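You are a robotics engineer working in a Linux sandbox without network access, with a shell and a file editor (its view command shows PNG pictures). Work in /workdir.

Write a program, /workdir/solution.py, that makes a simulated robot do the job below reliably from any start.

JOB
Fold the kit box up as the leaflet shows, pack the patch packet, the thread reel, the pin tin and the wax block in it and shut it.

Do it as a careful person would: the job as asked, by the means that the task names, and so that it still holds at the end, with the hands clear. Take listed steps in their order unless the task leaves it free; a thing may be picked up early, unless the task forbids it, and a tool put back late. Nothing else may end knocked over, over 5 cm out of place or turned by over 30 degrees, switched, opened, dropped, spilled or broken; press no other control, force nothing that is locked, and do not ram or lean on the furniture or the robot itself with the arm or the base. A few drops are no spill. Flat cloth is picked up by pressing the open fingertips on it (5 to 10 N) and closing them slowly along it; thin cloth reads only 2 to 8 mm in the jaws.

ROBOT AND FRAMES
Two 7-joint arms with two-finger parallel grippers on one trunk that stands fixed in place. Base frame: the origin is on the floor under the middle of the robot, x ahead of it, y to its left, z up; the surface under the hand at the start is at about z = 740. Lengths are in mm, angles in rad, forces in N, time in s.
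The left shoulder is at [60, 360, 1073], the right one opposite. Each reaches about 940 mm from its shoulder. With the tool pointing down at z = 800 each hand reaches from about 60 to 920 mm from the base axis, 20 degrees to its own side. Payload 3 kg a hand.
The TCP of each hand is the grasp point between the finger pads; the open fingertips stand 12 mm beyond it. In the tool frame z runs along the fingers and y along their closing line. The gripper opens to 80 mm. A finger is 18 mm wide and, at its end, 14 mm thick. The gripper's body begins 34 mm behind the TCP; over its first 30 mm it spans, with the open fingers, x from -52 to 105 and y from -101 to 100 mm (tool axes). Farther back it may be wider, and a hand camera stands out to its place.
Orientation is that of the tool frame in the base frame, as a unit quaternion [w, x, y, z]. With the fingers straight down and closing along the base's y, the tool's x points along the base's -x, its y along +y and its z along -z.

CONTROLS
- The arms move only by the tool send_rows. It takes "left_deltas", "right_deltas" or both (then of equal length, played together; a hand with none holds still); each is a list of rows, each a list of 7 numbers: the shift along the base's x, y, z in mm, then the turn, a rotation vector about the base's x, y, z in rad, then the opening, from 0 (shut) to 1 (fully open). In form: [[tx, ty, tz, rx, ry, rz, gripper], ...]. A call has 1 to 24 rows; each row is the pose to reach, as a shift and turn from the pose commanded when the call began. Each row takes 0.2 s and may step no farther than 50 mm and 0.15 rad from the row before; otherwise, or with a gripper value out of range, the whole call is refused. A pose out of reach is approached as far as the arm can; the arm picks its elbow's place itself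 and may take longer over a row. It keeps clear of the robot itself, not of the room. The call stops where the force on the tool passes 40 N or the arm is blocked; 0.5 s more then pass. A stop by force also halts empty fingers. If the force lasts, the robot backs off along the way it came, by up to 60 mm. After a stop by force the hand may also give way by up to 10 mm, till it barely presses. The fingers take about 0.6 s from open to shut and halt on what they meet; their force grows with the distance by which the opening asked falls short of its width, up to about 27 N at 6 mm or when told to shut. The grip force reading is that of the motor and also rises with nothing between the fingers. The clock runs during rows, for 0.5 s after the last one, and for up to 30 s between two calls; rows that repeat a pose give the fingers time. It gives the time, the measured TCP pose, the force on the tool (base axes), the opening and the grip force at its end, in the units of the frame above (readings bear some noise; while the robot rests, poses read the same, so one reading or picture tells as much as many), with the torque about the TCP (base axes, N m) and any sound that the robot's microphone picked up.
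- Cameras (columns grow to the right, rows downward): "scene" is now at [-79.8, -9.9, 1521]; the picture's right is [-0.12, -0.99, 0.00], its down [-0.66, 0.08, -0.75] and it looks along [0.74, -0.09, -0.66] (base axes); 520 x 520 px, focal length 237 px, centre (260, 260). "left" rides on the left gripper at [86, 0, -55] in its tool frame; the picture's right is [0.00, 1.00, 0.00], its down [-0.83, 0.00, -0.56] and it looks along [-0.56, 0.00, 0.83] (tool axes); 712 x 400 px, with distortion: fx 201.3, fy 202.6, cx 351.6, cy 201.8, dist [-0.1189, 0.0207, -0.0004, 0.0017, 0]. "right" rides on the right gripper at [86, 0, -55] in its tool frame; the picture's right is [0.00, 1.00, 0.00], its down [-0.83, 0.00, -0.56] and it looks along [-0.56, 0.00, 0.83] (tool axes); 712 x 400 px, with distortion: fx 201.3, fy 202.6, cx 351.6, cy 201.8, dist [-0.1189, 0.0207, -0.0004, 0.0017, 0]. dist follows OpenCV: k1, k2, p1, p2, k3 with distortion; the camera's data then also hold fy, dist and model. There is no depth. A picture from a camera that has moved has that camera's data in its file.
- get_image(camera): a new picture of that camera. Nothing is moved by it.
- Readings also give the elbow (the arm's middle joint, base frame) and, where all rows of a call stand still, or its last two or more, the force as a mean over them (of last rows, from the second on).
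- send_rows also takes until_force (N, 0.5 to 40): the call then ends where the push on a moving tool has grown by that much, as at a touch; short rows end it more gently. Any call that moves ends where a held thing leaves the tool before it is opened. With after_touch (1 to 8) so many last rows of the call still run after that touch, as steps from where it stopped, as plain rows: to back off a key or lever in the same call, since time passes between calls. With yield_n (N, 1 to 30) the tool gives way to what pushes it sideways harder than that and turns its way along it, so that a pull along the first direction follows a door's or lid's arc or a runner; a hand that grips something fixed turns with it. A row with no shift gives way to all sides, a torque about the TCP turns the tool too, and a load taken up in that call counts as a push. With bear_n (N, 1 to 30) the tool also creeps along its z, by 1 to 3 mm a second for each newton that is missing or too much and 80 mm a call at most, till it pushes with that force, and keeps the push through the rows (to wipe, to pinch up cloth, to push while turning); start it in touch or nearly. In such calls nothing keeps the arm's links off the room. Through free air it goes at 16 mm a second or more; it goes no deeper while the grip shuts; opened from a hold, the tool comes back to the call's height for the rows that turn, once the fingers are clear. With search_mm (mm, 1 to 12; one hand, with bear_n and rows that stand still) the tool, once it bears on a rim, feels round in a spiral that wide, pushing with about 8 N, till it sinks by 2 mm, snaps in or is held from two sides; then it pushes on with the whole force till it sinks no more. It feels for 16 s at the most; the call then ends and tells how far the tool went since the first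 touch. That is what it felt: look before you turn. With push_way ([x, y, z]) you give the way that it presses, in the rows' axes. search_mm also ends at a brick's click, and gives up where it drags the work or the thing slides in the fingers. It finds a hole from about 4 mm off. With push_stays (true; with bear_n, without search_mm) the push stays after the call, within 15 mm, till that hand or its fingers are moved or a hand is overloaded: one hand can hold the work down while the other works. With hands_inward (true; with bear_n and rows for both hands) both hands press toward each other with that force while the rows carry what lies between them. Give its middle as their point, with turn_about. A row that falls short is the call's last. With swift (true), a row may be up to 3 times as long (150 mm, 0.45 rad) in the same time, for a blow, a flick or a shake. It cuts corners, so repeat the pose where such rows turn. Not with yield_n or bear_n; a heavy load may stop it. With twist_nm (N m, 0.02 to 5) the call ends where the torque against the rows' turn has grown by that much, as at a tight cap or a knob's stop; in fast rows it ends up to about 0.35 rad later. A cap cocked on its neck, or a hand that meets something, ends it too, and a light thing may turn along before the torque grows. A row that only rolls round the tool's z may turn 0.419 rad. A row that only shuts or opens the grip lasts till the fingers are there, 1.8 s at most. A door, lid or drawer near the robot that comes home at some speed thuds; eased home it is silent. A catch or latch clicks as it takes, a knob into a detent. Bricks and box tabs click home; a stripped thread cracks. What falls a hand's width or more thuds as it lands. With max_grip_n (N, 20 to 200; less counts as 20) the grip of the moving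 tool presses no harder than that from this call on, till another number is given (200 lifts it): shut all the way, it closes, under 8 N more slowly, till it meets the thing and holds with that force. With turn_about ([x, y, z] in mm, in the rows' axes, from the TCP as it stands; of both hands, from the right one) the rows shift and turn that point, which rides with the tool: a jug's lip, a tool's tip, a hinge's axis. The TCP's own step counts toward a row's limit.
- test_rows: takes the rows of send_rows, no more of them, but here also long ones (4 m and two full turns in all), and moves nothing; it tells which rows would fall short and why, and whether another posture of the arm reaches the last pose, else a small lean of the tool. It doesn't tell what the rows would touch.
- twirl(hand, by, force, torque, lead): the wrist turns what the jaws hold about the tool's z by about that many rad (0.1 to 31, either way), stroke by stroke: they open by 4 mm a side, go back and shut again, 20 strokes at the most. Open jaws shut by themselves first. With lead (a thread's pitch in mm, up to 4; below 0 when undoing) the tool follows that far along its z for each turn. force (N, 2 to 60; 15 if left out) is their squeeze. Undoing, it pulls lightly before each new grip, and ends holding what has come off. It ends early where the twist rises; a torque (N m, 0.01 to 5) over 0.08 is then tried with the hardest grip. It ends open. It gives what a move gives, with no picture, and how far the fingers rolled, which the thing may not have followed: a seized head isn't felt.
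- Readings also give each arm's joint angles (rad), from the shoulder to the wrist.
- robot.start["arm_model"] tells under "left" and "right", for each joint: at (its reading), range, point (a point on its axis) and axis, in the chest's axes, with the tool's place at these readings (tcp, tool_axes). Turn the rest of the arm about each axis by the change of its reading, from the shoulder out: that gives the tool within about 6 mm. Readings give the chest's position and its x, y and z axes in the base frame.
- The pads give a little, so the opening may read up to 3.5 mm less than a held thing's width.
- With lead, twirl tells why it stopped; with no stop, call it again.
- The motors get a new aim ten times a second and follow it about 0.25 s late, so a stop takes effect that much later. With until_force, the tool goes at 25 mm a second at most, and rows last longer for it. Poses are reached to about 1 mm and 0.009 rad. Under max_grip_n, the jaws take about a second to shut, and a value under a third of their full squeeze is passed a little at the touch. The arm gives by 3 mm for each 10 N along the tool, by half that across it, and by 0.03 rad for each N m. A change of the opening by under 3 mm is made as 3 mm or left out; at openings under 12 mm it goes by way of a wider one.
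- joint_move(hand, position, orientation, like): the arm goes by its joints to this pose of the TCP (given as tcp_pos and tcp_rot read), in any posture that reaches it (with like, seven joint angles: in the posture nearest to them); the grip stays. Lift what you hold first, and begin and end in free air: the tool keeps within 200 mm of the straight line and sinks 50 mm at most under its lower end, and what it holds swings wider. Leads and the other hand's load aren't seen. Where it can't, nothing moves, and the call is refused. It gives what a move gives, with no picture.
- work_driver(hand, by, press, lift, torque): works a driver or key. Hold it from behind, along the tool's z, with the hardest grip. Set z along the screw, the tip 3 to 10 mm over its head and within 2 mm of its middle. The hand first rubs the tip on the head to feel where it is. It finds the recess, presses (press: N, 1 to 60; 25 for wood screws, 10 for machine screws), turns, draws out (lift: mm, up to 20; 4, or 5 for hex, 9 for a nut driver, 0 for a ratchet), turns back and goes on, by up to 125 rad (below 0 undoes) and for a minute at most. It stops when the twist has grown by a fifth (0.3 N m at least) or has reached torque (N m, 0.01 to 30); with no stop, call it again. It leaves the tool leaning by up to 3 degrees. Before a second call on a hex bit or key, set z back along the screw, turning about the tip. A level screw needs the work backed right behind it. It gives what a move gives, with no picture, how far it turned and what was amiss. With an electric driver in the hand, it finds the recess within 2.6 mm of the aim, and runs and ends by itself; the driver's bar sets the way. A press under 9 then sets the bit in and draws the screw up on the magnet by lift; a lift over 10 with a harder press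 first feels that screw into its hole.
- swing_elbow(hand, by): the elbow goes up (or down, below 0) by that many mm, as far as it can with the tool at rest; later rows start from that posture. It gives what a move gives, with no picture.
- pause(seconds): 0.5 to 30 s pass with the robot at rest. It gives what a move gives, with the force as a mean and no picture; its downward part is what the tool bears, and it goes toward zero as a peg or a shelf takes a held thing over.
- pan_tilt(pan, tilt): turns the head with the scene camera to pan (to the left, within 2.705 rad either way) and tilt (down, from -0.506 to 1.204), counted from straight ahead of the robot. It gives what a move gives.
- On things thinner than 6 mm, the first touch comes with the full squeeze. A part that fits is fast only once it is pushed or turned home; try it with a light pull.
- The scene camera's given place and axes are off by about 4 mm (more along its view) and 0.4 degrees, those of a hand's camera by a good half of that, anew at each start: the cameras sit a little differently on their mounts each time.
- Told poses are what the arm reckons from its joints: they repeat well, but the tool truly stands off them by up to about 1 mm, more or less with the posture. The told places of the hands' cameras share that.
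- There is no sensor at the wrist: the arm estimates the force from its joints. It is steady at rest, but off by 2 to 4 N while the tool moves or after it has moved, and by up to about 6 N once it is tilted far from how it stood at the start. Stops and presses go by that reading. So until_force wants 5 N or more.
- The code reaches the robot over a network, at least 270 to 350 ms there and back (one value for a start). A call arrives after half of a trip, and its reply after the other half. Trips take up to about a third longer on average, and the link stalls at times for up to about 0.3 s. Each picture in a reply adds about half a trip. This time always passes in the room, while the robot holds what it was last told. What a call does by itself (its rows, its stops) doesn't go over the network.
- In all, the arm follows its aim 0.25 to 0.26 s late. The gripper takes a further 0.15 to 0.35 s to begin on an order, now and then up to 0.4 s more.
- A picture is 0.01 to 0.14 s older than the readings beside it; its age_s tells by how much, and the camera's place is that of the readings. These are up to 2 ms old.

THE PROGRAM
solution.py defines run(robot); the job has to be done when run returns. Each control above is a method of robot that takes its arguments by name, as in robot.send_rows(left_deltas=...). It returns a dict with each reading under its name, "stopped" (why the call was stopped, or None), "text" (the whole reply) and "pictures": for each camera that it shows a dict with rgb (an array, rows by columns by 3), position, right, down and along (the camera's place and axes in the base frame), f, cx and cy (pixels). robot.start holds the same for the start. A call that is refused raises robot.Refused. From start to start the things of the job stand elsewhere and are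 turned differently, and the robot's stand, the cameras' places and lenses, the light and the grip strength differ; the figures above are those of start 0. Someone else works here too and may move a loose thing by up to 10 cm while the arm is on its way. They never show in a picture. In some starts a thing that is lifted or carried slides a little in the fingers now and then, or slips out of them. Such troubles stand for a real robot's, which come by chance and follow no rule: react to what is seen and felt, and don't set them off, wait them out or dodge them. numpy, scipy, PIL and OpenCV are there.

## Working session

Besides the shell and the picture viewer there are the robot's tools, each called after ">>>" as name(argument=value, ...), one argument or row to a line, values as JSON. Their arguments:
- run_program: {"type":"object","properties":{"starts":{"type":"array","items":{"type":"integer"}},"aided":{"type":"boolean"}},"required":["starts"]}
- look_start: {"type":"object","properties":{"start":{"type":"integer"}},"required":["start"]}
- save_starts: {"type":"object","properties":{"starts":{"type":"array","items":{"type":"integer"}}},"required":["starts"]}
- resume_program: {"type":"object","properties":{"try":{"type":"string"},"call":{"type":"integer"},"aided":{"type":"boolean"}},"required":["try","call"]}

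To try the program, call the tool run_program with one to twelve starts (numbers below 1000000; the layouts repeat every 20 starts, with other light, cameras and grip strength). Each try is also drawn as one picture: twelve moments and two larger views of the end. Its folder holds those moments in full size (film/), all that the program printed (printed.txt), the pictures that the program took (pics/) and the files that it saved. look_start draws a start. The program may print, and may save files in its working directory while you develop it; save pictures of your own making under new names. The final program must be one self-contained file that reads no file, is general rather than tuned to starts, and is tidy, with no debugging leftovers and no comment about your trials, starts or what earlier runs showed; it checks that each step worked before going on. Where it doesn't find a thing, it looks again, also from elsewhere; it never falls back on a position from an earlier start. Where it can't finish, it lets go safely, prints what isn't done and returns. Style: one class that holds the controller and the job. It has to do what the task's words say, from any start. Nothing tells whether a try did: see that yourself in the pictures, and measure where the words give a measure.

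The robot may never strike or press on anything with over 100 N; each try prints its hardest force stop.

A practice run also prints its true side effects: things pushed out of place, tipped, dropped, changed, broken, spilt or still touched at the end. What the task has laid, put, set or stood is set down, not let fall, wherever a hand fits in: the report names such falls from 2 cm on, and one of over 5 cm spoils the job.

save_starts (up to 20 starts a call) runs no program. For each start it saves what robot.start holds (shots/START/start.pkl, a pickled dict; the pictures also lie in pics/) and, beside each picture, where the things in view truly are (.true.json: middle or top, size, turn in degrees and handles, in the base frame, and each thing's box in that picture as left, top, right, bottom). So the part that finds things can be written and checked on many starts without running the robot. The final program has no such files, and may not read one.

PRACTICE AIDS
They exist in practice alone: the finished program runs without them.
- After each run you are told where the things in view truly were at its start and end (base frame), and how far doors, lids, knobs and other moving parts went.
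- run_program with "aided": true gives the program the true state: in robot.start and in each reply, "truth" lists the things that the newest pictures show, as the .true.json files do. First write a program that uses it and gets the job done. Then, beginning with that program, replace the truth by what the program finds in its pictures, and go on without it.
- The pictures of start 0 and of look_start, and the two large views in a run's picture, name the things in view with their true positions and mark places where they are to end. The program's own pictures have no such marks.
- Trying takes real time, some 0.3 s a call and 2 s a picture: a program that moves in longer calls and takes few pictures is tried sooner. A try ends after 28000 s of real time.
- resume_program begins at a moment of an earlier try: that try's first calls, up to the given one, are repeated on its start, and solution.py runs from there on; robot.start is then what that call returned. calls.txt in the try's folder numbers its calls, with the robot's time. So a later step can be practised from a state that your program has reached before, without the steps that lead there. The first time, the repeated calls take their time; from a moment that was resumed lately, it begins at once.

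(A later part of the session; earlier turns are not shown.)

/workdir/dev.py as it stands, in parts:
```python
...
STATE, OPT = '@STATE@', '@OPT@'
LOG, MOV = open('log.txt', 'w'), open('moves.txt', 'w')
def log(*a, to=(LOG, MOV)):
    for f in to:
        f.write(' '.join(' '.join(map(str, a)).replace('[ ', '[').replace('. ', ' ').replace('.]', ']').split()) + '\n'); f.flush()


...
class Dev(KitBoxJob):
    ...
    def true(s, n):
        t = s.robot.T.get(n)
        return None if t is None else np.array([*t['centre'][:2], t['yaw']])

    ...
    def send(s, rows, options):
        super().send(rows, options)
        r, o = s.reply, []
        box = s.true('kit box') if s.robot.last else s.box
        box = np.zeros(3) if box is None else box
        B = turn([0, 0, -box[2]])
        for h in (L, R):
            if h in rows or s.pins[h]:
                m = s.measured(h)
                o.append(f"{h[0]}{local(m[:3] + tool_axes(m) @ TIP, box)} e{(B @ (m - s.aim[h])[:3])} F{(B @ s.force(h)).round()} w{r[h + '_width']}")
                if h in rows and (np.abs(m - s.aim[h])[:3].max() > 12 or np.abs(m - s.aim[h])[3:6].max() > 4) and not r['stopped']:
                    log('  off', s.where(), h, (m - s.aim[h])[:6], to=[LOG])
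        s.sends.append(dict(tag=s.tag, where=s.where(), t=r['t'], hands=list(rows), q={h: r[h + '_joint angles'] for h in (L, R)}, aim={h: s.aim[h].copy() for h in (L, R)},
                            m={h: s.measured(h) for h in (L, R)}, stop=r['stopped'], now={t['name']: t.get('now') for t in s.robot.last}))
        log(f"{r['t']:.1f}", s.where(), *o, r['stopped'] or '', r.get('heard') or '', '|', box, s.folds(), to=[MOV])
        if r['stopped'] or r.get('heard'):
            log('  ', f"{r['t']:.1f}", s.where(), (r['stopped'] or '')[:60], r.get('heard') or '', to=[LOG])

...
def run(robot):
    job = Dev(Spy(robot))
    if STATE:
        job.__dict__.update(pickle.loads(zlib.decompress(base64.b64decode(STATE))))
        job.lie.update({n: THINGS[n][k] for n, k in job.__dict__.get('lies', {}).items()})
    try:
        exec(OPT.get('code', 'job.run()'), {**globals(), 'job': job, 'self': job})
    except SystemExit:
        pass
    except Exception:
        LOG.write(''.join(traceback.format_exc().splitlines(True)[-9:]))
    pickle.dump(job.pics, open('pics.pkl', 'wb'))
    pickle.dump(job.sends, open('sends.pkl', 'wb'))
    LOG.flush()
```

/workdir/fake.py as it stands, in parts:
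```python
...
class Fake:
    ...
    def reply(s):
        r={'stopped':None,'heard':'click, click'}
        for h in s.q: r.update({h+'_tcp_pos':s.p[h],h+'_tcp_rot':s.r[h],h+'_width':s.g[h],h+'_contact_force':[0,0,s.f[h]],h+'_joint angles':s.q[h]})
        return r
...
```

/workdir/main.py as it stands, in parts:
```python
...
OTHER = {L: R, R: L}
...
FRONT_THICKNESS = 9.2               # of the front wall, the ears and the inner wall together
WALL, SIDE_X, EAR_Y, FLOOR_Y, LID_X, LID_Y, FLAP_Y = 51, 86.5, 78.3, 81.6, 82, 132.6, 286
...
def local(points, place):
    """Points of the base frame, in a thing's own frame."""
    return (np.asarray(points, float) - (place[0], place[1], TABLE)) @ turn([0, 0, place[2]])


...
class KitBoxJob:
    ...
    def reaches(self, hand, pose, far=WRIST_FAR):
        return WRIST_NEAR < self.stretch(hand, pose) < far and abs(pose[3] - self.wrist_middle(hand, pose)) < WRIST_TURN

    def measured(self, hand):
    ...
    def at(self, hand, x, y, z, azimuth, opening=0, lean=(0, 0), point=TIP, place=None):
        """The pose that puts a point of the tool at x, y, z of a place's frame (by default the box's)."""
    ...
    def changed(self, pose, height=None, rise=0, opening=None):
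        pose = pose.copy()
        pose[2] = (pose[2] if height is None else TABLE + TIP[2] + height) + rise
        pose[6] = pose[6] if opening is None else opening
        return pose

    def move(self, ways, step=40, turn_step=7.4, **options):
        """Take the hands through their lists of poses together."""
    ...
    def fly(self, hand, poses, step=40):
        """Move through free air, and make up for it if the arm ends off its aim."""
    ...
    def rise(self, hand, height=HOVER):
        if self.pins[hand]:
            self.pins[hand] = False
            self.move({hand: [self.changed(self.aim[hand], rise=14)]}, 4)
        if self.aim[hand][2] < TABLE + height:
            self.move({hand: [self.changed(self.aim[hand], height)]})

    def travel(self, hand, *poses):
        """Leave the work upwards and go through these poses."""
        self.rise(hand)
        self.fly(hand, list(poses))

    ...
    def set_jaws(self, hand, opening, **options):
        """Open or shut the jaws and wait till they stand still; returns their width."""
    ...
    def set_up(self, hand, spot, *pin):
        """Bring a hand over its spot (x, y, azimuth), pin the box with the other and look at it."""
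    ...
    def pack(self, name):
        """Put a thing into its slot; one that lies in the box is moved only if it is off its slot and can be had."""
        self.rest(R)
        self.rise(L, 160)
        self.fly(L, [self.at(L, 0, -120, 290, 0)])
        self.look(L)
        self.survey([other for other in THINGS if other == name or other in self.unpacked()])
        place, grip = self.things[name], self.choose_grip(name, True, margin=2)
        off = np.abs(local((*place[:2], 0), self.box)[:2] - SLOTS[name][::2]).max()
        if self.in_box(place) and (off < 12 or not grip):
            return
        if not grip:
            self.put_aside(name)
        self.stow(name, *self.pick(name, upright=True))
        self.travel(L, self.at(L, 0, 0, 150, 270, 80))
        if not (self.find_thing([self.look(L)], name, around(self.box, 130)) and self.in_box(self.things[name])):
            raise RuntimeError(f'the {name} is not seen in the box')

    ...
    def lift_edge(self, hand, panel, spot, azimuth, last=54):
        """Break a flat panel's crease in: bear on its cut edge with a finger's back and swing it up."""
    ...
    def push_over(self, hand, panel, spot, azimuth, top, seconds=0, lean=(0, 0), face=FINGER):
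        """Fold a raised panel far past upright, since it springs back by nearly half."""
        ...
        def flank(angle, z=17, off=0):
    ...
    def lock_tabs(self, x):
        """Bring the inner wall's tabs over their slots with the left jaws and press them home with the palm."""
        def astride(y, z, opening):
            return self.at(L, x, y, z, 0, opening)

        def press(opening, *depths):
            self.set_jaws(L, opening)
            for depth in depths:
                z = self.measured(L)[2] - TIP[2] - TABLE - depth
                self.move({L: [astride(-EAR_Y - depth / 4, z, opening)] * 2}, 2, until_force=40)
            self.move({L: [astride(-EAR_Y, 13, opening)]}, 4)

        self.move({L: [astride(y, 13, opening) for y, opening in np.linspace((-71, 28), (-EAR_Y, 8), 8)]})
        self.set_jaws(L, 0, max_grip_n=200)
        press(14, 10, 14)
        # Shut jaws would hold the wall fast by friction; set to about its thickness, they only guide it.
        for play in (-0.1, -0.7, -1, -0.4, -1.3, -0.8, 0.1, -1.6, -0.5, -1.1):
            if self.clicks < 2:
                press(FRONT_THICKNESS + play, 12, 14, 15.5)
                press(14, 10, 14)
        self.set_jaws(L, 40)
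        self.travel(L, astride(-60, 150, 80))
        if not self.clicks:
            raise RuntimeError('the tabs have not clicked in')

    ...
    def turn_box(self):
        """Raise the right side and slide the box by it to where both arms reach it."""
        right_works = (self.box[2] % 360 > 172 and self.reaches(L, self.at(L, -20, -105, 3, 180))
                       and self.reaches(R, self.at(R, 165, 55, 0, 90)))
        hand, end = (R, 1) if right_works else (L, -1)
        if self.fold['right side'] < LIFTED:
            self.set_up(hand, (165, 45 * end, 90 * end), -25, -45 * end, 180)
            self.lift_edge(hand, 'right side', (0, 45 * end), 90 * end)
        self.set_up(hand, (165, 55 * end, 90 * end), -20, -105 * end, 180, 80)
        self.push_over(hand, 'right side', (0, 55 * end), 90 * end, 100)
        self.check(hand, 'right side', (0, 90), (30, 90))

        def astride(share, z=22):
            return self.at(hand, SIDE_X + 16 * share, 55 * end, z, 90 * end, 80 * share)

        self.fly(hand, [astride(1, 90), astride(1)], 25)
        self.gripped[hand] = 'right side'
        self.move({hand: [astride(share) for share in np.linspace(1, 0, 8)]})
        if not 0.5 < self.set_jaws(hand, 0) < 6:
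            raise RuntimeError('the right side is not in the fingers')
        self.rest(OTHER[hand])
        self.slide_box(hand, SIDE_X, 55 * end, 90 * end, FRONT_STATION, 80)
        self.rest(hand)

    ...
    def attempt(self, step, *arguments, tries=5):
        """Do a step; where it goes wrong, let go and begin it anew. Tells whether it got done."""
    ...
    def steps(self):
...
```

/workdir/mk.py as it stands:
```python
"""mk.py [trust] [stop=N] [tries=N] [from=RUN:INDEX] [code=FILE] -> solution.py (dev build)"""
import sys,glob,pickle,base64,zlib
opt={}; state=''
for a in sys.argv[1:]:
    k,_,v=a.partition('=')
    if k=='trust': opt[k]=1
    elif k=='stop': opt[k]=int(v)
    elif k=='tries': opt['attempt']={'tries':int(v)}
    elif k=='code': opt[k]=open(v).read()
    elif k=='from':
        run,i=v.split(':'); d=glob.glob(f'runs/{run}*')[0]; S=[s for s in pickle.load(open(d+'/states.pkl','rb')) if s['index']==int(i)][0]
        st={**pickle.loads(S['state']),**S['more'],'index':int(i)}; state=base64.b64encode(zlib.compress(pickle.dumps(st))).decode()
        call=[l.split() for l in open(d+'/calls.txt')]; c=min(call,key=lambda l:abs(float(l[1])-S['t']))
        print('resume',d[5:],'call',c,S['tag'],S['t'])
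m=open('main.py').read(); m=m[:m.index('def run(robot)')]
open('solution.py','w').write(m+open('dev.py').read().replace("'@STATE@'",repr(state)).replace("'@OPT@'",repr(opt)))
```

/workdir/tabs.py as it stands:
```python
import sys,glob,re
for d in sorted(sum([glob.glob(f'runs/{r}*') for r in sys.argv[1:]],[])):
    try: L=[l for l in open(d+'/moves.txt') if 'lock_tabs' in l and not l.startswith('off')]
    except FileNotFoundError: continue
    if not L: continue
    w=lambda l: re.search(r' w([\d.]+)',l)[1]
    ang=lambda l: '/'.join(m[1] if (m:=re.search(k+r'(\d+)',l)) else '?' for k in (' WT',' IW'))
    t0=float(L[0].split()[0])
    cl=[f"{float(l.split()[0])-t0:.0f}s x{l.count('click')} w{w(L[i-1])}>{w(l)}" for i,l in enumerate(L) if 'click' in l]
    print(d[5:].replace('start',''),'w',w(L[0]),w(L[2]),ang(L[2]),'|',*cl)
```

```bash
cd /workdir && cut -c1-170 runs/070*/moves.txt | sed 's/<<module>:[0-9]*//; s/| \[.*\]/|/; s/[LR]BE-*[0-9]* *//g; s/ (the readings are from after the stop)//'; cat runs/070*/log.txt | grep -v off
```

```text
639.5 <module>:15 l[13.3 -79.2 12.9] e[-24.1 -38.5 -117.1] F[1 1 1] w9.5 r[-57.1 94.9 104.1] e[-55.8 -69.5 108.7] F[-0 1 2] w79.9 | FW90 IW93 W
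640.8 <module>:15 l[13.3 -79.2 12.9] e[-24.1 -38.5 -117.1] F[1 1 1] w9.5 r[-57.1 94.9 104.1] e[-55.8 -69.5 108.7] F[-0 1 2] w79.9 | FW90 IW93 W
642.1 press:8 l[13.3 -79.2 12.9] e[-24.1 -38.5 -117.1] F[1 1 1] w9.5 r[-57.1 94.9 104.1] e[-55.8 -69.5 108.7] F[-0 1 2] w79.9 | FW90 IW93 WT88 
645.8 press:11 l[12.4 -78 8 ] e[-28.1 -18.1 -77.1] F[0 1 2] w10.4 r[ 3.9 110.1 104 ] e[-74.7 -48.8 108.6] F[0 1 1] w79.9 stopped in row 14 (left hand): the fo
648.7 press:11 l[13.4 -78.1 8.1] e[-3.3 4 14.1] F[-8 4 30] w14.1 r[-7.8 109.5 104.3] e[0.4 -0.2 0.3] F[1 1 1] w79.9 | FW90 IW91 WT90 RFE90 LFE
649.9 press:11 l[13.5 -78 8.1] e[-3.2 4.5 15.5] F[-8 3 35] w14.1 r[-7.7 109.5 104.3] e[0.5 -0.2 0.3] F[1 1 1] w79.9 | FW90 IW91 WT90 RFE90 LFE
652.0 press:12 l[13.4 -78 12.3] e[1.4 0.4 -0.7] F[-2 -1 -0] w9.7 r[-64.9 95.8 104.1] e[0.1 0 0.1] F[0 1 1] w79.9 | FW90 IW91 WT89 RFE90 LFE90 L
grip 2.2
653.4 <module>:15 l[13.1 -78.8 12.1] e[1.1 0.6 -0.9] F[-2 -0 -0] w9.4 r[-64.8 94.8 104.1] e[0.2 0 0.1] F[0 1 1] w79.9 | FW90 IW91 WT89 RFE90 LF
654.7 <module>:15 l[13.1 -78.8 12.1] e[1.1 0.6 -0.9] F[-2 -0 -0] w9.4 r[-64.8 94.8 104.1] e[0.2 0 0.1] F[0 1 1] w79.9 | FW90 IW91 WT89 RFE90 LF
656.0 press:8 l[13.3 -78.9 11.9] e[1.2 0.5 -1.1] F[-1 -1 -0] w9.7 r[-64.8 94.8 104.1] e[0.2 0 0.1] F[0 1 1] w79.9 | FW90 IW91 WT89 RFE90 LFE90 
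658.5 press:11 l[12.7 -79 8.2] e[0.8 2.3 8.3] F[0 -0 21] w9.7 r[-64.6 95.7 104.3] e[0.4 -0.1 0.3] F[0 1 1] w79.9 | FW90 IW91 WT89 RFE90 LFE90 L
660.2 press:11 l[12.6 -78.8 8.1] e[0.7 3 13.9] F[3 -2 33] w9.9 r[-64.4 95.7 104.4] e[0.6 -0.1 0.4] F[0 1 1] w79.9 | IW91 FW90 WT90 RFE90 LFE90 
661.4 press:11 l[12.6 -78.6 8.1] e[0.7 3.6 15.5] F[4 -3 37] w10.1 r[-64.3 95.7 104.5] e[0.7 -0.1 0.5] F[0 1 1] w79.9 | IW91 FW90 WT90 RFE90 LFE
663.5 press:12 l[13.6 -78.2 12.2] e[1.6 0.2 -0.8] F[-1 2 1] w9.7 r[-64.8 95.8 104.1] e[0.2 0 0.1] F[0 1 1] w79.9 | FW90 IW91 WT90 RFE90 LFE90 L
grip 2.6
665.2 <module>:15 l[13.6 -78.3 11.9] e[1.6 0.1 -1.1] F[-1 1 0] w9.4 r[-64.8 95.8 104.1] e[0.2 0 0.1] F[0 1 1] w79.9 | FW90 IW91 WT90 RFE90 LFE9
666.5 <module>:15 l[13.6 -78.3 11.9] e[1.6 0.1 -1.1] F[-1 2 0] w9.4 r[-64.8 95.8 104.1] e[0.2 0 0.1] F[0 1 1] w79.9 | FW90 IW91 WT90 RFE90 LFE9
668.4 press:8 l[13.7 -79.2 12.9] e[1.6 0.2 -0.1] F[-1 1 0] w9.8 r[-64.8 94.8 104.1] e[0.2 0 0.1] F[0 1 1] w79.9 | FW90 IW92 WT88 RFE90 LFE90 LB
670.8 press:11 l[12.6 -78.3 8.2] e[0.7 2 7.3] F[1 3 19] w9.8 r[-64.6 96.8 104.3] e[0.4 0 0.3] F[0 1 1] w79.9 | FW90 IW93 WT87 RFE90 LFE90 
672.6 press:11 l[12.6 -78 8 ] e[0.7 2.8 13.8] F[5 -1 33] w10.5 r[-64.4 96.7 104.5] e[0.6 -0.1 0.5] F[0 1 1] w79.9 | IW91 FW90 WT89 RFE90 LFE90 
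674.0 press:11 l[12.5 -78 8 ] e[0.6 3.2 15.5] F[6 -1 37] w10.5 r[-64.3 96.7 104.5] e[0.7 -0.1 0.5] F[0 1 1] w79.9 | IW91 FW90 WT90 RFE90 LFE90 
676.0 press:12 l[12.9 -78.3 12 ] e[0.9 0.1 -1 ] F[-0 1 1] w9.7 r[-64.9 95.7 104.1] e[0.1 -0.1 0.1] F[0 1 1] w79.9 | FW90 IW91 WT89 RFE90 LFE90 
grip 2.0
678.2 <module>:15 l[12.9 -78.3 12.2] e[0.9 0.1 -0.8] F[0 2 0] w9.4 r[-64.8 95.8 104.1] e[0.2 0 0.1] F[0 1 1] w79.9 | FW90 IW91 WT89 RFE90 LFE90
679.5 <module>:15 l[12.9 -78.3 12.2] e[0.9 0.1 -0.8] F[1 2 0] w9.4 r[-64.8 95.8 104.1] e[0.2 0 0.1] F[0 1 1] w79.9 | FW90 IW91 WT89 RFE90 LFE90
680.8 press:8 l[13 -78.3 12.1] e[1 0.1 -0.9] F[0 2 -0] w9.5 r[-64.8 95.9 104.1] e[0.2 0.1 0.1] F[0 1 1] w79.9 | FW90 IW91 WT89 RFE90 LFE90 
682.0 press:8 l[13 -78.2 12.1] e[1 0.2 -0.9] F[0 2 0] w9.5 r[-64.8 95.9 104.1] e[0.2 0.1 0.1] F[0 1 1] w79.9 | FW90 IW91 WT89 RFE90 LFE90 
684.5 press:11 l[12.4 -78.3 8.1] e[0.5 2 8 ] F[-0 1 18] w9.5 r[-64.6 96.8 104.3] e[0.4 0 0.3] F[0 1 1] w79.9 | FW90 IW91 WT89 RFE90 LFE90 
686.4 press:11 l[12.3 -78.2 8.1] e[0.4 2.6 14 ] F[3 -4 32] w9.7 r[-64.4 96.7 104.5] e[0.6 -0.1 0.5] F[0 1 1] w79.9 | FW90 IW91 WT90 RFE90 LFE90
687.7 press:11 l[12.2 -78.2 8 ] e[0.3 3 15.4] F[4 -3 36] w9.7 r[-64.3 96.7 104.5] e[0.7 -0.1 0.5] F[0 1 1] w79.9 | FW90 IW91 WT90 RFE90 LFE90 L
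689.7 press:12 l[12.4 -78.4 12.3] e[1.4 0 -0.7] F[-0 2 -3] w9.5 r[-65.9 95.6 104.1] e[0.1 -0.1 0.1] F[0 1 1] w79.9 | FW90 IW91 WT90 RFE90 LFE90
grip 4.7
645.8 press:11<<module>:16 stopped in row 14 (left hand): the force on the tool passed
grip 2.2
grip 2.6
grip 2.0
grip 4.7
```

```bash
cd /workdir && python3 - <<'E'
s=open('main.py').read()
old=s[s.index("        self.set_jaws(L, 0, max_grip_n=200)\n        press(14, 10, 14)"):s.index("        self.set_jaws(L, 40)\n        self.travel(L, astride(-60")]
new='''        # Shut jaws draw the tabs in but hold the wall fast; eased to about its thickness, they only guide it.
        for play in (-0.7, -0.1, -1.6, -1, -2.4, -0.4, -3.2, -1.3, -2, -2.8):
            if self.clicks < 2:
                self.set_jaws(L, 0, max_grip_n=200)
                press(FRONT_THICKNESS + play, 12, 14, 15.5)
                press(14, 10, 14)
'''
s=s.replace(old,new)
old='''        self.move({hand: [astride(share) for share in np.linspace(1, 0, 8)]})
'''
new='''        self.move({hand: [astride(share) for share in np.linspace(1, 0.25, 8)]})
        self.rise(OTHER[hand])
        self.move({hand: [astride(share) for share in (0.15, 0.07, 0)]})
'''
assert old in s
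s=s.replace(old,new)
old='''        """Put a thing into its slot; one that lies in the box is moved only if it is off its slot and can be had."""'''
assert old in s
open('main.py','w').write(s)
d=open('dev.py').read()
d=d.replace("""w{r[h + '_width']}")""","""w{r[h + '_width']} g{r[h + '_grasp_force']:.0f}")""")
d=d.replace("""        job.__dict__.update(pickle.loads(zlib.decompress(base64.b64decode(STATE))))
""","""        aim = job.aim
        job.__dict__.update(pickle.loads(zlib.decompress(base64.b64decode(STATE))))
        if np.abs(aim[L] - job.aim[L])[:3].max() > 20:
            job.aim = aim
""")
open('dev.py','w').write(d)
E
awk 'length>120{print FILENAME": "FNR": "$0}' main.py; python3 mk.py stop=10
```

```text
main.py: 1167:         self.move({L: [flank(angle) for angle in np.linspace(top, 78, 11)] + [flank(78, off=10), flank(78, 85, 10)]}, 25)
```

>>> run_program(
  starts=[42,42,42,8,20,24],
  aided=true,
)

```text
start 42: the program ran to its end; ended at 644 s after 305 calls; force stops 0; side effects: none; picture: runs/071_start42/film.png
truly, at the start (base frame, mm): kit box middle [539.0, -228.0, 741.0], turned 69.0 degrees; patch packet middle [884.0, 70.0, 750.0], turned -38.0 degrees; kit box inside top [537.0, -227.0, 743.0], turned 69.0 degrees; thread reel middle [736.0, 159.0, 754.0], turned -106.0 degrees; pin tin middle [732.0, -21.0, 749.0], turned 77.0 degrees; wax block middle [655.0, 180.0, 749.0], turned 19.0 degrees; kit box back wall middle [439.0, -189.0, 741.0], turned to -0.0 degrees (shut 90.0, open 0.0); kit box left side middle [498.0, -332.0, 741.0], turned to 0.0 degrees (shut 90.0, open 0.0); kit box left back ear middle [399.0, -293.0, 741.0], turned to 0.0 degrees (shut 90.0, open 0.0); kit box right side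 middle [580.0, -123.0, 741.0], turned to -0.0 degrees (shut 90.0, open 0.0); kit box right back ear middle [480.0, -85.0, 741.0], turned to 0.0 degrees (shut 90.0, open 0.0); kit box lid middle [344.0, -151.0, 741.0], turned to -0.0 degrees (shut 90.0, open 0.0); kit box front wall middle [639.0, -267.0, 741.0], turned to -0.0 degrees (shut 90.0, open 0.0); kit box left lid wing middle [304.0, -245.0, 741.0], turned to 0.0 degrees (shut 90.0, open 0.0); kit box left front ear middle [598.0, -371.0, 741.0], turned to -0.0 degrees (shut 90.0, open 0.0); kit box wall top middle [666.0, -278.0, 741.0], turned to -0.0 degrees (shut 90.0, open 0.0)
truly, at the end (base frame, mm): kit box middle [502.0, -134.0, 742.0], turned 179.0 degrees; patch packet middle [884.0, 70.0, 750.0], turned -38.0 degrees; kit box inside top [502.0, -135.0, 743.0], turned 179.0 degrees; thread reel middle [736.0, 159.0, 754.0], turned -106.0 degrees; pin tin middle [740.0, 20.0, 749.0], turned 77.0 degrees; wax block middle [655.0, 180.0, 749.0], turned 19.0 degrees; kit box left back ear middle [604.0, -236.0, 767.0], turned to -35.5 degrees (shut 90.0, open 0.0); kit box wall top middle [503.0, -55.0, 793.0], turned to 89.8 degrees (shut 90.0, open 0.0); kit box back wall middle [501.0, -241.0, 742.0], turned to -0.0 degrees (shut 90.0, open 0.0); kit box left side middle [589.0, -135.0, 767.0], turned to 90.0 degrees (shut 90.0, open 0.0); kit box inner wall middle [503.0, -59.0, 767.0], turned to 89.4 degrees (shut 90.0, open 0.0); kit box front wall middle [503.0, -52.0, 767.0], turned to 89.4 degrees (shut 90.0, open 0.0); kit box right side middle [416.0, -133.0, 767.0], turned to 90.0 degrees (shut 90.0, open 0.0); kit box lid middle [500.0, -343.0, 741.0], turned to 0.0 degrees (shut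 90.0, open 0.0); kit box left lid wing middle [602.0, -347.0, 742.0], turned to 0.3 degrees (shut 90.0, open 0.0); kit box right back ear middle [397.0, -233.0, 767.0], turned to -39.3 degrees (shut 90.0, open 0.0)
truly, parts that move: kit box back wall turns from 90 (shut) to 0 (open) degrees: -0 at the start, -0.8 to 1 on the way, -0 at the end; kit box left side turns from 90 (shut) to 0 (open) degrees: 0 at the start, 0 to 156.4 on the way, 90 at the end; kit box left back ear turns from 90 (shut) to 0 (open) degrees: 0 at the start, -64.2 to 0.3 on the way, -35.5 at the end; kit box right side turns from 90 (shut) to 0 (open) degrees: -0 at the start, -0 to 158.1 on the way, 90 at the end; kit box right back ear turns from 90 (shut) to 0 (open) degrees: 0 at the start, -69.7 to 0 on the way, -39.3 at the end; kit box lid turns from 90 (shut) to 0 (open) degrees: -0 at the start, -0 to 0.2 on the way, 0 at the end; kit box front wall turns from 90 (shut) to 0 (open) degrees: -0 at the start, -0 to 90.5 on the way, 89.4 at the end; kit box left lid wing turns from 90 (shut) to 0 (open) degrees: 0 at the start, 0 to 0.3 on the way, 0.3 at the end

start 8: the program ran to its end; ended at 639 s after 296 calls; force stops 0; side effects: none; picture: runs/071_start8/film.png
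truly, at the start (base frame, mm): kit box middle [527.0, -164.0, 741.0], turned 87.0 degrees; patch packet middle [744.0, -2.0, 750.0], turned -5.0 degrees; kit box inside top [525.0, -164.0, 743.0], turned 87.0 degrees; thread reel middle [619.0, 37.0, 754.0], turned 60.0 degrees; pin tin middle [532.0, 30.0, 749.0], turned -78.0 degrees; wax block middle [634.0, 106.0, 749.0], turned -67.0 degrees; kit box left side middle [521.0, -276.0, 741.0], turned to -0.0 degrees (shut 90.0, open 0.0); kit box left front ear middle [628.0, -282.0, 741.0], turned to -0.0 degrees (shut 90.0, open 0.0); kit box left back ear middle [414.0, -270.0, 741.0], turned to 0.0 degrees (shut 90.0, open 0.0); kit box front wall middle [634.0, -170.0, 741.0], turned to -0.0 degrees (shut 90.0, open 0.0); kit box wall top middle [663.0, -172.0, 741.0], turned to -0.0 degrees (shut 90.0, open 0.0); kit box inner wall middle [691.0, -174.0, 741.0], turned to -0.0 degrees (shut 90.0, open 0.0); kit box back wall middle [420.0, -158.0, 741.0], turned to -0.0 degrees (shut 90.0, open 0.0); kit box right front ear middle [641.0, -59.0, 741.0], turned to -0.0 degrees (shut 90.0, open 0.0); kit box left lid wing middle [309.0, -254.0, 741.0], turned to 0.0 degrees (shut 90.0, open 0.0); box leaflet middle [873.0, -335.0, 873.0], turned -89.0 degrees
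truly, at the end (base frame, mm): kit box middle [505.0, -133.0, 742.0], turned 179.0 degrees; patch packet middle [741.0, 40.0, 750.0], turned -35.0 degrees; kit box inside top [505.0, -134.0, 743.0], turned 179.0 degrees; thread reel middle [699.0, 159.0, 754.0], turned 60.0 degrees; pin tin middle [539.0, 239.0, 749.0], turned -108.0 degrees; wax block middle [642.0, 221.0, 749.0], turned -67.0 degrees; kit box left back ear middle [606.0, -236.0, 767.0], turned to -35.6 degrees (shut 90.0, open 0.0); kit box wall top middle [506.0, -54.0, 793.0], turned to 89.8 degrees (shut 90.0, open 0.0); kit box back wall middle [503.0, -240.0, 741.0], turned to -0.0 degrees (shut 90.0, open 0.0); kit box left side middle [591.0, -134.0, 767.0], turned to 90.0 degrees (shut 90.0, open 0.0); kit box inner wall middle [506.0, -58.0, 767.0], turned to 89.4 degrees (shut 90.0, open 0.0); kit box front wall middle [506.0, -51.0, 767.0], turned to 89.4 degrees (shut 90.0, open 0.0); kit box right side middle [418.0, -131.0, 767.0], turned to 90.0 degrees (shut 90.0, open 0.0); kit box lid middle [501.0, -342.0, 741.0], turned to 0.0 degrees (shut 90.0, open 0.0); kit box left lid wing middle [603.0, -347.0, 742.0], turned to 0.1 degrees (shut 90.0, open 0.0); kit box right back ear middle [399.0, -231.0, 767.0], turned to -38.9 degrees (shut 90.0, open 0.0)
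truly, parts that move: kit box left side turns from 90 (shut) to 0 (open) degrees: -0 at the start, -0 to 156.4 on the way, 90 at the end; kit box left front ear turns from 90 (shut) to 0 (open) degrees: -0 at the start, -64.2 to 160.3 on the way, 89.6 at the end; kit box left back ear turns from 90 (shut) to 0 (open) degrees: 0 at the start, -64.2 to 0.2 on the way, -35.6 at the end; kit box front wall turns from 90 (shut) to 0 (open) degrees: -0 at the start, -0.3 to 90.5 on the way, 89.4 at the end; kit box wall top turns from 90 (shut) to 0 (open) degrees: -0 at the start, -0 to 98 on the way, 89.8 at the end; kit box inner wall turns from 90 (shut) to 0 (open) degrees: -0 at the start, -0 to 109 on the way, 89.4 at the end; kit box back wall turns from 90 (shut) to 0 (open) degrees: -0 at the start, -0.8 to 0.1 on the way, -0 at the end; kit box right front ear turns from 90 (shut) to 0 (open) degrees: -0 at the start, -69.1 to 162.4 on the way, 89.6 at the end

start 20: the program ran to its end; ended at 637 s after 310 calls; force stops 0; side effects: none; picture: runs/071_start20/film.png
truly, at the start (base frame, mm): kit box middle [634.0, -253.0, 741.0], turned 178.0 degrees; patch packet middle [681.0, 34.0, 750.0], turned -129.0 degrees; kit box inside top [634.0, -255.0, 743.0], turned 178.0 degrees; thread reel middle [564.0, 45.0, 754.0], turned -8.0 degrees; pin tin middle [501.0, 124.0, 749.0], turned -60.0 degrees; wax block middle [400.0, 19.0, 749.0], turned -99.0 degrees; kit box right back ear middle [518.0, -356.0, 741.0], turned to 0.0 degrees (shut 90.0, open 0.0); kit box right lid wing middle [524.0, -462.0, 741.0], turned to 0.0 degrees (shut 90.0, open 0.0); kit box back wall middle [629.0, -361.0, 741.0], turned to -0.0 degrees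 (shut 90.0, open 0.0); kit box lid middle [625.0, -462.0, 741.0], turned to 0.0 degrees (shut 90.0, open 0.0); kit box right side middle [522.0, -249.0, 741.0], turned to 0.0 degrees (shut 90.0, open 0.0); kit box lid flap middle [622.0, -560.0, 741.0], turned to 0.0 degrees (shut 90.0, open 0.0); kit box left lid wing middle [727.0, -470.0, 741.0], turned to 0.0 degrees (shut 90.0, open 0.0); kit box left back ear middle [741.0, -364.0, 741.0], turned to 0.0 degrees (shut 90.0, open 0.0); kit box right front ear middle [526.0, -141.0, 741.0], turned to -0.0 degrees (shut 90.0, open 0.0); kit box left side middle [746.0, -258.0, 741.0], turned to 0.0 degrees (shut 90.0, open 0.0)
truly, at the end (base frame, mm): kit box middle [502.0, -135.0, 742.0], turned 179.0 degrees; patch packet middle [720.0, 60.0, 750.0], turned -39.0 degrees; kit box inside top [502.0, -137.0, 743.0], turned 179.0 degrees; thread reel middle [660.0, 179.0, 754.0], turned -9.0 degrees; pin tin middle [501.0, 220.0, 749.0], turned -1.0 degrees; wax block middle [381.0, 219.0, 749.0], turned -100.0 degrees; kit box left back ear middle [602.0, -240.0, 767.0], turned to -34.1 degrees (shut 90.0, open 0.0); kit box wall top middle [504.0, -57.0, 793.0], turned to 89.1 degrees (shut 90.0, open 0.0); kit box back wall middle [499.0, -243.0, 742.0], turned to -0.1 degrees (shut 90.0, open 0.0); kit box left side middle [589.0, -138.0, 767.0], turned to 90.0 degrees (shut 90.0, open 0.0); kit box inner wall middle [504.0, -61.0, 767.0], turned to 90.1 degrees (shut 90.0, open 0.0); kit box front wall middle [504.0, -54.0, 767.0], turned to 89.5 degrees (shut 90.0, open 0.0); kit box right side middle [416.0, -133.0, 767.0], turned to 91.4 degrees (shut 90.0, open 0.0); kit box left lid wing middle [598.0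, -350.0, 742.0], turned to 0.4 degrees (shut 90.0, open 0.0); kit box lid middle [497.0, -345.0, 741.0], turned to 0.0 degrees (shut 90.0, open 0.0); kit box right back ear middle [396.0, -233.0, 767.0], turned to -39.2 degrees (shut 90.0, open 0.0)
truly, parts that move: kit box right back ear turns from 90 (shut) to 0 (open) degrees: 0 at the start, -69.4 to 0 on the way, -39.2 at the end; kit box right lid wing turns from 90 (shut) to 0 (open) degrees: 0 at the start, 0 to 0.1 on the way, 0.1 at the end; kit box back wall turns from 90 (shut) to 0 (open) degrees: -0 at the start, -0.2 to 0.4 on the way, -0.1 at the end; kit box lid turns from 90 (shut) to 0 (open) degrees: 0 at the start, 0 to 0.2 on the way, 0 at the end; kit box right side turns from 90 (shut) to 0 (open) degrees: 0 at the start, 0 to 158 on the way, 91.4 at the end; kit box lid flap turns from 90 (shut) to 0 (open) degrees: 0 at the start, 0 to 0 on the way, 0 at the end; kit box left lid wing turns from 90 (shut) to 0 (open) degrees: 0 at the start, 0 to 0.4 on the way, 0.4 at the end; kit box left back ear turns from 90 (shut) to 0 (open) degrees: 0 at the start, -61.9 to 0.1 on the way, -34.1 at the end

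start 24: the program ran to its end; ended at 687 s after 317 calls; force stops 0; side effects: none; picture: runs/071_start24/film.png
truly, at the start (base frame, mm): kit box middle [578.0, -199.0, 741.0], turned -168.0 degrees; patch packet middle [548.0, 143.0, 750.0], turned 126.0 degrees; kit box inside top [578.0, -200.0, 743.0], turned -168.0 degrees; thread reel middle [423.0, 37.0, 754.0], turned -85.0 degrees; pin tin middle [803.0, 70.0, 749.0], turned 112.0 degrees; wax block middle [667.0, 85.0, 749.0], turned 106.0 degrees; kit box back wall middle [601.0, -304.0, 741.0], turned to -0.0 degrees (shut 90.0, open 0.0); kit box left back ear middle [710.0, -279.0, 741.0], turned to 0.0 degrees (shut 90.0, open 0.0); kit box left side middle [687.0, -175.0, 741.0], turned to 0.0 degrees (shut 90.0, open 0.0); kit box lid middle [623.0, -403.0, 741.0], turned to 0.0 degrees (shut 90.0, open 0.0); kit box left lid wing middle [723.0, -385.0, 741.0], turned to 0.0 degrees (shut 90.0, open 0.0); kit box right back ear middle [491.0, -327.0, 741.0], turned to 0.0 degrees (shut 90.0, open 0.0); box leaflet middle [884.0, -192.0, 873.0], turned -90.0 degrees; kit box right side middle [468.0, -223.0, 741.0], turned to 0.0 degrees (shut 90.0, open 0.0); kit box right lid wing middle [524.0, -428.0, 741.0], turned to 0.0 degrees (shut 90.0, open 0.0); kit box front wall middle [555.0, -94.0, 741.0], turned to -0.0 degrees (shut 90.0, open 0.0)
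truly, at the end (base frame, mm): kit box middle [503.0, -133.0, 742.0], turned -179.0 degrees; patch packet middle [541.0, 241.0, 750.0], turned -174.0 degrees; kit box inside top [503.0, -134.0, 743.0], turned -179.0 degrees; thread reel middle [401.0, 220.0, 754.0], turned -85.0 degrees; pin tin middle [803.0, 70.0, 749.0], turned 112.0 degrees; wax block middle [667.0, 85.0, 749.0], turned 106.0 degrees; kit box left back ear middle [608.0, -232.0, 767.0], turned to -35.5 degrees (shut 90.0, open 0.0); kit box wall top middle [502.0, -54.0, 793.0], turned to 89.3 degrees (shut 90.0, open 0.0); kit box back wall middle [505.0, -240.0, 742.0], turned to -0.0 degrees (shut 90.0, open 0.0); kit box left side middle [590.0, -131.0, 767.0], turned to 90.0 degrees (shut 90.0, open 0.0); kit box inner wall middle [502.0, -58.0, 767.0], turned to 89.9 degrees (shut 90.0, open 0.0); kit box front wall middle [502.0, -51.0, 767.0], turned to 89.4 degrees (shut 90.0, open 0.0); kit box right side middle [417.0, -134.0, 767.0], turned to 90.0 degrees (shut 90.0, open 0.0); kit box lid middle [507.0, -342.0, 741.0], turned to 0.0 degrees (shut 90.0, open 0.0); kit box left lid wing middle [609.0, -343.0, 742.0], turned to 0.3 degrees (shut 90.0, open 0.0); kit box right back ear middle [401.0, -235.0, 767.0], turned to -38.5 degrees (shut 90.0, open 0.0)
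truly, parts that move: kit box back wall turns from 90 (shut) to 0 (open) degrees: -0 at the start, -0.6 to 0.1 on the way, -0 at the end; kit box left back ear turns from 90 (shut) to 0 (open) degrees: 0 at the start, -64.2 to 0 on the way, -35.5 at the end; kit box left side turns from 90 (shut) to 0 (open) degrees: 0 at the start, 0 to 156.4 on the way, 90 at the end; kit box lid turns from 90 (shut) to 0 (open) degrees: 0 at the start, -0.1 to 0.4 on the way, 0 at the end; kit box left lid wing turns from 90 (shut) to 0 (open) degrees: 0 at the start, 0 to 0.3 on the way, 0.3 at the end; kit box right back ear turns from 90 (shut) to 0 (open) degrees: 0 at the start, -68.4 to 0 on the way, -38.5 at the end; kit box right side turns from 90 (shut) to 0 (open) degrees: 0 at the start, 0 to 157.7 on the way, 90 at the end; kit box right lid wing turns from 90 (shut) to 0 (open) degrees: 0 at the start, 0 to 0.1 on the way, 0.1 at the end
```

```bash
cd /workdir && python3 tabs.py 071; ./S 071
```

```text
071_20 w 23.2 21.2 88/74 | 31s x2 w9.6>9.6
071_24 w 22.6 19.5 81/83 | 52s x2 w9.4>9.6
071_42 w 22.4 22.0 91/71 | 50s x2 w9.4>9.5
071_8 w 22.8 9.2 71/109 | 8s x2 w9.2>9.6
071_start20: #0 p0 box [-4.6 6.3 0.2] 1.00 ; #4 p24 RS 32/26.1 ; #5 p32 box [3.6 0.7 0.2] 0.81 ; #5 p33 box [3.4 0.4 0.1] 0.94
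071_start24: #0 p0 box [2.3 4.8 -0 ] 1.00 ; #4 p17 RS 30/25.0 ; #4 p17 box [-3.1 -0 0.6] 0.84 ; #4 p20 RS 52/46.0 ; #4 !! turn_box : the right side is not in the fingers ; #4 p22 box [-3.6 -0.7 0.5] 0.80 ; #6 p33 box [-1.1 -3.9 0 ] 0.85
071_start42: #0 p0 box [1.3 -4.3 -0.3] 0.92 ; #4 !! turn_box : the right side is not in the fingers ; #4 p19 box [4.3 14.3 1.6] 0.46 NOFIT
071_start8: #7 p37 LFE 78/84.0 ; #8 p40 RFE 117/84.9
```

```bash
cd /workdir && for s in 42 24 8; do ./G 071_start$s '^#4' '^#5' | grep -m8 "turn_box:125\|!!" | cut -c1-210; echo; done; ./G 071_start42 '^#9' | grep "press\|lock" | cut -c1-150 | head -30
```

```text
163.3 turn_box:1250 l[103.9 -56.2 22] e[0.1 0.1 0] F[-1 0 1] w79.7 g0 r[-18.1 104.1 3.3] e[0.1 -0.6 7.2] F[-5 1 22] w79.7 g0 | 
165.9 turn_box:1252 l[92.1 -56.5 22.5] e[0.3 -0.2 0.5] F[3 -3 0] w20.6 g1 r[-18.1 104.1 3.3] e[0.1 -0.6 7.2] F[-5 1 23] w79.7 g0 | RS70
167.5 turn_box:1253 r[-8.9 100.5 9.6] e[0.1 -0.1 -0.5] F[-1 1 0] w79.8 g0 | [531 -240 65] RS52
169.1 turn_box:1253 r[-9.8 99.6 104.4] e[-0.3 -0.3 -0.6] F[-1 0 0] w79.8 g0 | [530 -241 64] RS50
171.1 turn_box:1254 l[106.4 -53.1 29.1] e[-0.2 -0.9 7.1] F[-2 3 13] w11.3 g19 | [534 -244 66] RS62
172.4 turn_box:1255 l[106.5 -53.2 29.1] e[-0.2 -0.9 7.1] F[-2 3 13] w11.3 g19 | 
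173.6 turn_box:1255 l[106 -52.3 29.2] e[-0.3 -1 7.2] F[-2 2 13] w11.3 g19 | [535 -244 66]
!! turn_box : the right side is not in the fingers

202.3 turn_box:1250 l[-16.6 -105.5 2.8] e[-1.1 1.3 10] F[1 -3 22] w79.8 g1 r[104.3 56.2 21.8] e[0.2 0.2 -0.2] F[-0 -1 1] w80.1 g0 | 
204.8 turn_box:1252 l[-16.7 -105.5 2.8] e[-1.2 1.3 10] F[0 -2 20] w79.8 g0 r[92.1 56 22.6] e[0 0.2 0.6] F[2 -1 -1] w20.8 g1 | RS69
206.5 turn_box:1253 l[-6.9 -103.1 6.2] e[0.1 0.2 -0.6] F[0 1 -0] w79.6 g0 | [592 -194 -165] RS50
208.1 turn_box:1253 l[-5.7 -103.4 105.8] e[0.4 0.2 0.8] F[-0 1 -1] w79.6 g0 | [593 -194 -165]
209.6 turn_box:1254 r[93.3 55.1 22.5] e[-0.1 -0.1 0.5] F[3 -2 3] w6.2 g4 | [585 -198 -166] RS78
211.0 turn_box:1255 r[93.2 55.1 22.5] e[-0.2 -0.1 0.5] F[3 -2 3] w6.2 g5 | 
212.3 turn_box:1255 r[93.2 55.1 22.5] e[-0.2 -0.1 0.5] F[3 -2 3] w6.2 g5 | 
!! turn_box : the right side is not in the fingers

240.1 turn_box:1250 l[102.4 -55.9 22.3] e[0 0.5 0.3] F[1 1 -0] w79.9 g0 r[-18.1 104.6 2.9] e[0.2 0.1 7] F[-4 1 24] w79.9 g0 | 
242.5 turn_box:1252 l[90.1 -55.4 21.9] e[-0.3 0.9 -0.1] F[0 1 -1] w45.2 g0 r[-18.1 104.6 2.9] e[0.2 0.1 7] F[-4 1 24] w79.9 g0 | RS56
244.2 turn_box:1253 r[-9.7 101.8 10] e[-0.1 -0.3 0.1] F[-1 1 -1] w79.9 g0 | [525 -178 83] RS52
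245.6 turn_box:1253 r[-7.6 101.6 104.4] e[-0.2 0.2 -0.6] F[-0 0 -1] w79.9 g0 | [524 -180 83]
247.6 turn_box:1254 l[87 -52.3 26.7] e[-2.1 0.2 4.7] F[-2 0 10] w2.6 g38 | [530 -166 85] RS89
248.8 turn_box:1255 l[87.1 -52.3 26.7] e[-2 0.2 4.7] F[-1 1 10] w3.0 g19 | 
250.1 turn_box:1255 l[87.1 -52.3 26.7] e[-2 0.2 4.7] F[-1 1 10] w3.0 g19 | 

576.2 lock_tabs:1192 l[19 -72.1 14.4] e[-0.5 0.1 1.4] F[2 3 5] w22.4 g18 | [504 -128 179] IW68 WT93
577.5 lock_tabs:1196 l[19 -72.1 14.4] e[-0.5 0.1 1.4] F[2 3 5] w22.3 g17 | IW70
578.8 lock_tabs:1196 l[18.9 -72.1 14.4] e[-0.6 0.1 1.4] F[2 2 5] w22.0 g17 | WT91
580.1 press:1186 l[18.9 -72.2 14.4] e[-0.6 -0 1.4] F[2 2 5] w21.8 g17 | IW72
581.3 press:1186 l[18.9 -72.2 14.4] e[-0.6 -0 1.4] F[2 2 5] w21.7 g17 | WT89
583.6 press:1189 l[19.2 -72.6 14.4] e[-0.2 2.6 12] F[4 1 29] w21.0 g20 | IW77 WT86
585.1 press:1189 l[19.2 -72.7 14.2] e[-0.2 3 13.8] F[5 0 33] w20.9 g19 | 
586.3 press:1189 l[19.3 -72.8 13.5] e[-0.1 3.2 14.8] F[5 2 33] w20.9 g19 | 
588.0 press:1190 l[18.6 -73.1 14] e[-0.8 -0.8 1] F[1 -0 2] w19.7 g17 | IW84 WT82
589.3 press:1186 l[18.3 -73.8 13.4] e[-0.2 -0.5 0.4] F[1 -0 2] w19.5 g12 | [503 -129 179] WT80
590.6 press:1186 l[18.3 -73.8 13.5] e[-0.2 -0.5 0.5] F[1 -0 2] w19.3 g12 | IW86
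592.6 press:1189 l[18.1 -73.8 11.7] e[-0.4 2 8.2] F[1 -1 19] w19.3 g12 | 
594.4 press:1189 l[18 -74 9.1] e[-0.4 2.8 11.4] F[3 -1 28] w19.6 g12 | 
596.0 press:1190 l[18.1 -73.5 13] e[0.6 -0.1 0] F[-3 1 -1] w19.0 g12 | [502 -129 179] IW89
597.5 lock_tabs:1196 l[19 -73.6 12.9] e[0.5 -0.2 -0.1] F[-3 0 -1] w18.5 g21 | [503 -129 179]
598.8 lock_tabs:1196 l[19 -73.6 13] e[0.5 -0.2 0] F[-3 1 -1] w18.3 g21 | WT78
600.0 press:1186 l[19 -73.6 13] e[0.5 -0.2 0] F[-2 0 -1] w18.2 g21 | 
601.3 press:1186 l[17.7 -74.9 13] e[0.5 -0.2 0] F[-3 0 -1] w18.1 g21 | [503 -130 180] IW91
603.8 press:1189 l[17.9 -74.7 9.4] e[-0.5 1.6 8.4] F[-1 -0 22] w17.4 g20 | [503 -129 179] IW93 WT76
605.5 press:1189 l[17.9 -74.7 9.4] e[-0.5 2.1 14] F[1 -4 34] w17.2 g20 | 
606.7 press:1189 l[17.9 -74.7 9.4] e[-0.5 2.5 15.5] F[3 -2 36] w17.1 g20 | 
608.6 press:1190 l[18.4 -74.5 12.7] e[-0.1 -0.1 -0.3] F[-1 0 -2] w16.9 g19 | [503 -130 179] IW95
609.9 press:1186 l[18.2 -74.3 12.7] e[-0.3 0 -0.3] F[-2 1 -1] w16.8 g6 | 
611.2 press:1186 l[18.2 -74.3 12.7] e[-0.3 0 -0.3] F[-1 1 -2] w16.8 g7 | 
613.4 press:1189 l[17.9 -75.3 9.7] e[-0.5 1.5 7] F[0 2 14] w16.9 g7 | 
615.3 press:1189 l[17.8 -75.3 9.6] e[-0.6 2.5 13.9] F[4 -1 30] w16.9 g6 | 
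617.2 press:1190 l[18.4 -74.4 12.7] e[-0.1 -0.1 -0.3] F[-0 1 -1] w16.7 g6 | 
619.3 lock_tabs:1196 l[18.5 -78.6 12.6] e[-0.1 -0.2 -0.4] F[-0 1 -0] w9.2 g19 | [503 -134 179] IW109 WT71
620.6 lock_tabs:1196 l[18.4 -78.6 12.6] e[-0.2 -0.2 -0.4] F[-0 1 0] w9.2 g19 | 
621.9 press:1186 l[18.5 -78.6 12.4] e[-0.1 -0.2 -0.6] F[-0 1 0] w9.4 g5 | 
```

```bash
cd /workdir && python3 - <<'E'
s=open('main.py').read()
old='''        self.move({hand: [astride(share) for share in np.linspace(1, 0.25, 8)]})
        self.rise(OTHER[hand])
        self.move({hand: [astride(share) for share in (0.15, 0.07, 0)]})
'''
new='''        self.move({hand: [astride(share) for share in np.linspace(1, 0, 8)]})
'''
assert old in s
s=s.replace(old,new)
old='''        self.move({L: [flank(angle) for angle in np.linspace(top, 78, 11)] + [flank(78, off=10), flank(78, 85, 10)]}, 25)
'''
new='''        self.move({L: [flank(angle) for angle in np.linspace(top, 78, 11)]
                   + [flank(78, off=10), flank(78, 85, 10)]}, 25)
'''
assert old in s
s=s.replace(old,new)
open('main.py','w').write(s)
E
cat > c2.py <<'E'
for st in job.steps()[:4]:
    job.attempt(*st[1:])
right_works = (self.box[2] % 360 > 172 and self.reaches(L, self.at(L, -20, -105, 3, 180)) and self.reaches(R, self.at(R, 165, 55, 0, 90)))
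hand, end = (R, 1) if right_works else (L, -1)
other = OTHER[hand]
self.set_up(hand, (165, 45 * end, 90 * end), -25, -45 * end, 180)
self.lift_edge(hand, 'right side', (0, 45 * end), 90 * end)
self.set_up(hand, (165, 55 * end, 90 * end), -20, -105 * end, 180, 80)
self.push_over(hand, 'right side', (0, 55 * end), 90 * end, 100)
depth = self.measured(other)[2] - self.aim[other][2]
def pin(z):
    return self.at(other, -20, -105 * end, 3 + z, 180, 80)
def astride(share, z=22):
    return self.at(hand, SIDE_X + off + 16 * share, 55 * end, z, 90 * end, 80 * share)
off = 0
self.fly(hand, [astride(1, 90), astride(1)], 25)
for off in (-2, 2, -3.5, 3.5, -1, -2.5):
    for var in 'ABCD':
        self.box = self.true('kit box')
        self.move({hand: [astride(1)], other: [pin(4)]}, 8)
        self.move({other: [pin(2), pin(1), pin(0), pin(-1), pin(-depth)]}, 2)
        res = ''
        try:
            if var == 'A':
                self.move({hand: [astride(share) for share in np.linspace(1, 0, 8)]}, max_grip_n=200)
            else:
                self.move({hand: [astride(share) for share in np.linspace(1, 0.2, 7)]})
                self.set_jaws(hand, 16)
                if var == 'B':
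                    self.move({other: [pin(-depth / 3)]}, 2)
                    self.move({hand: [astride(0)] * 2})
                elif var == 'C':
                    self.move({hand: [astride(0)] * 2}, max_grip_n=20)
                else:
                    self.move({hand: [astride(0.1)] * 2}, max_grip_n=200)
                    self.move({other: [pin(4)]}, 4)
                    self.move({hand: [astride(0, 24)] * 2})
            self.set_jaws(hand, 0)
        except RuntimeError as e:
            res = re.sub(r'.*\((\w+) hand.* at (\d+) N.*', r'\1 \2', str(e))[:60]
        log('X', var, off, f"w{self.reply[hand + '_width']} g{self.reply[hand + '_grasp_force']:.0f}", local((*self.true('kit box')[:2], 0), self.box)[0].round(), res, to=[LOG])
        if var == 'D':
            self.box = self.true('kit box')
            self.move({other: [pin(2), pin(1), pin(0), pin(-1), pin(-depth / 2)]}, 2)
        self.move({hand: [astride(share) for share in np.linspace(0.2, 1, 4)]})
        self.move({other: [self.changed(self.measured(other), rise=4, opening=80)]}, 4)
E
python3 mk.py code=c2.py
```

```text
(no output)
```

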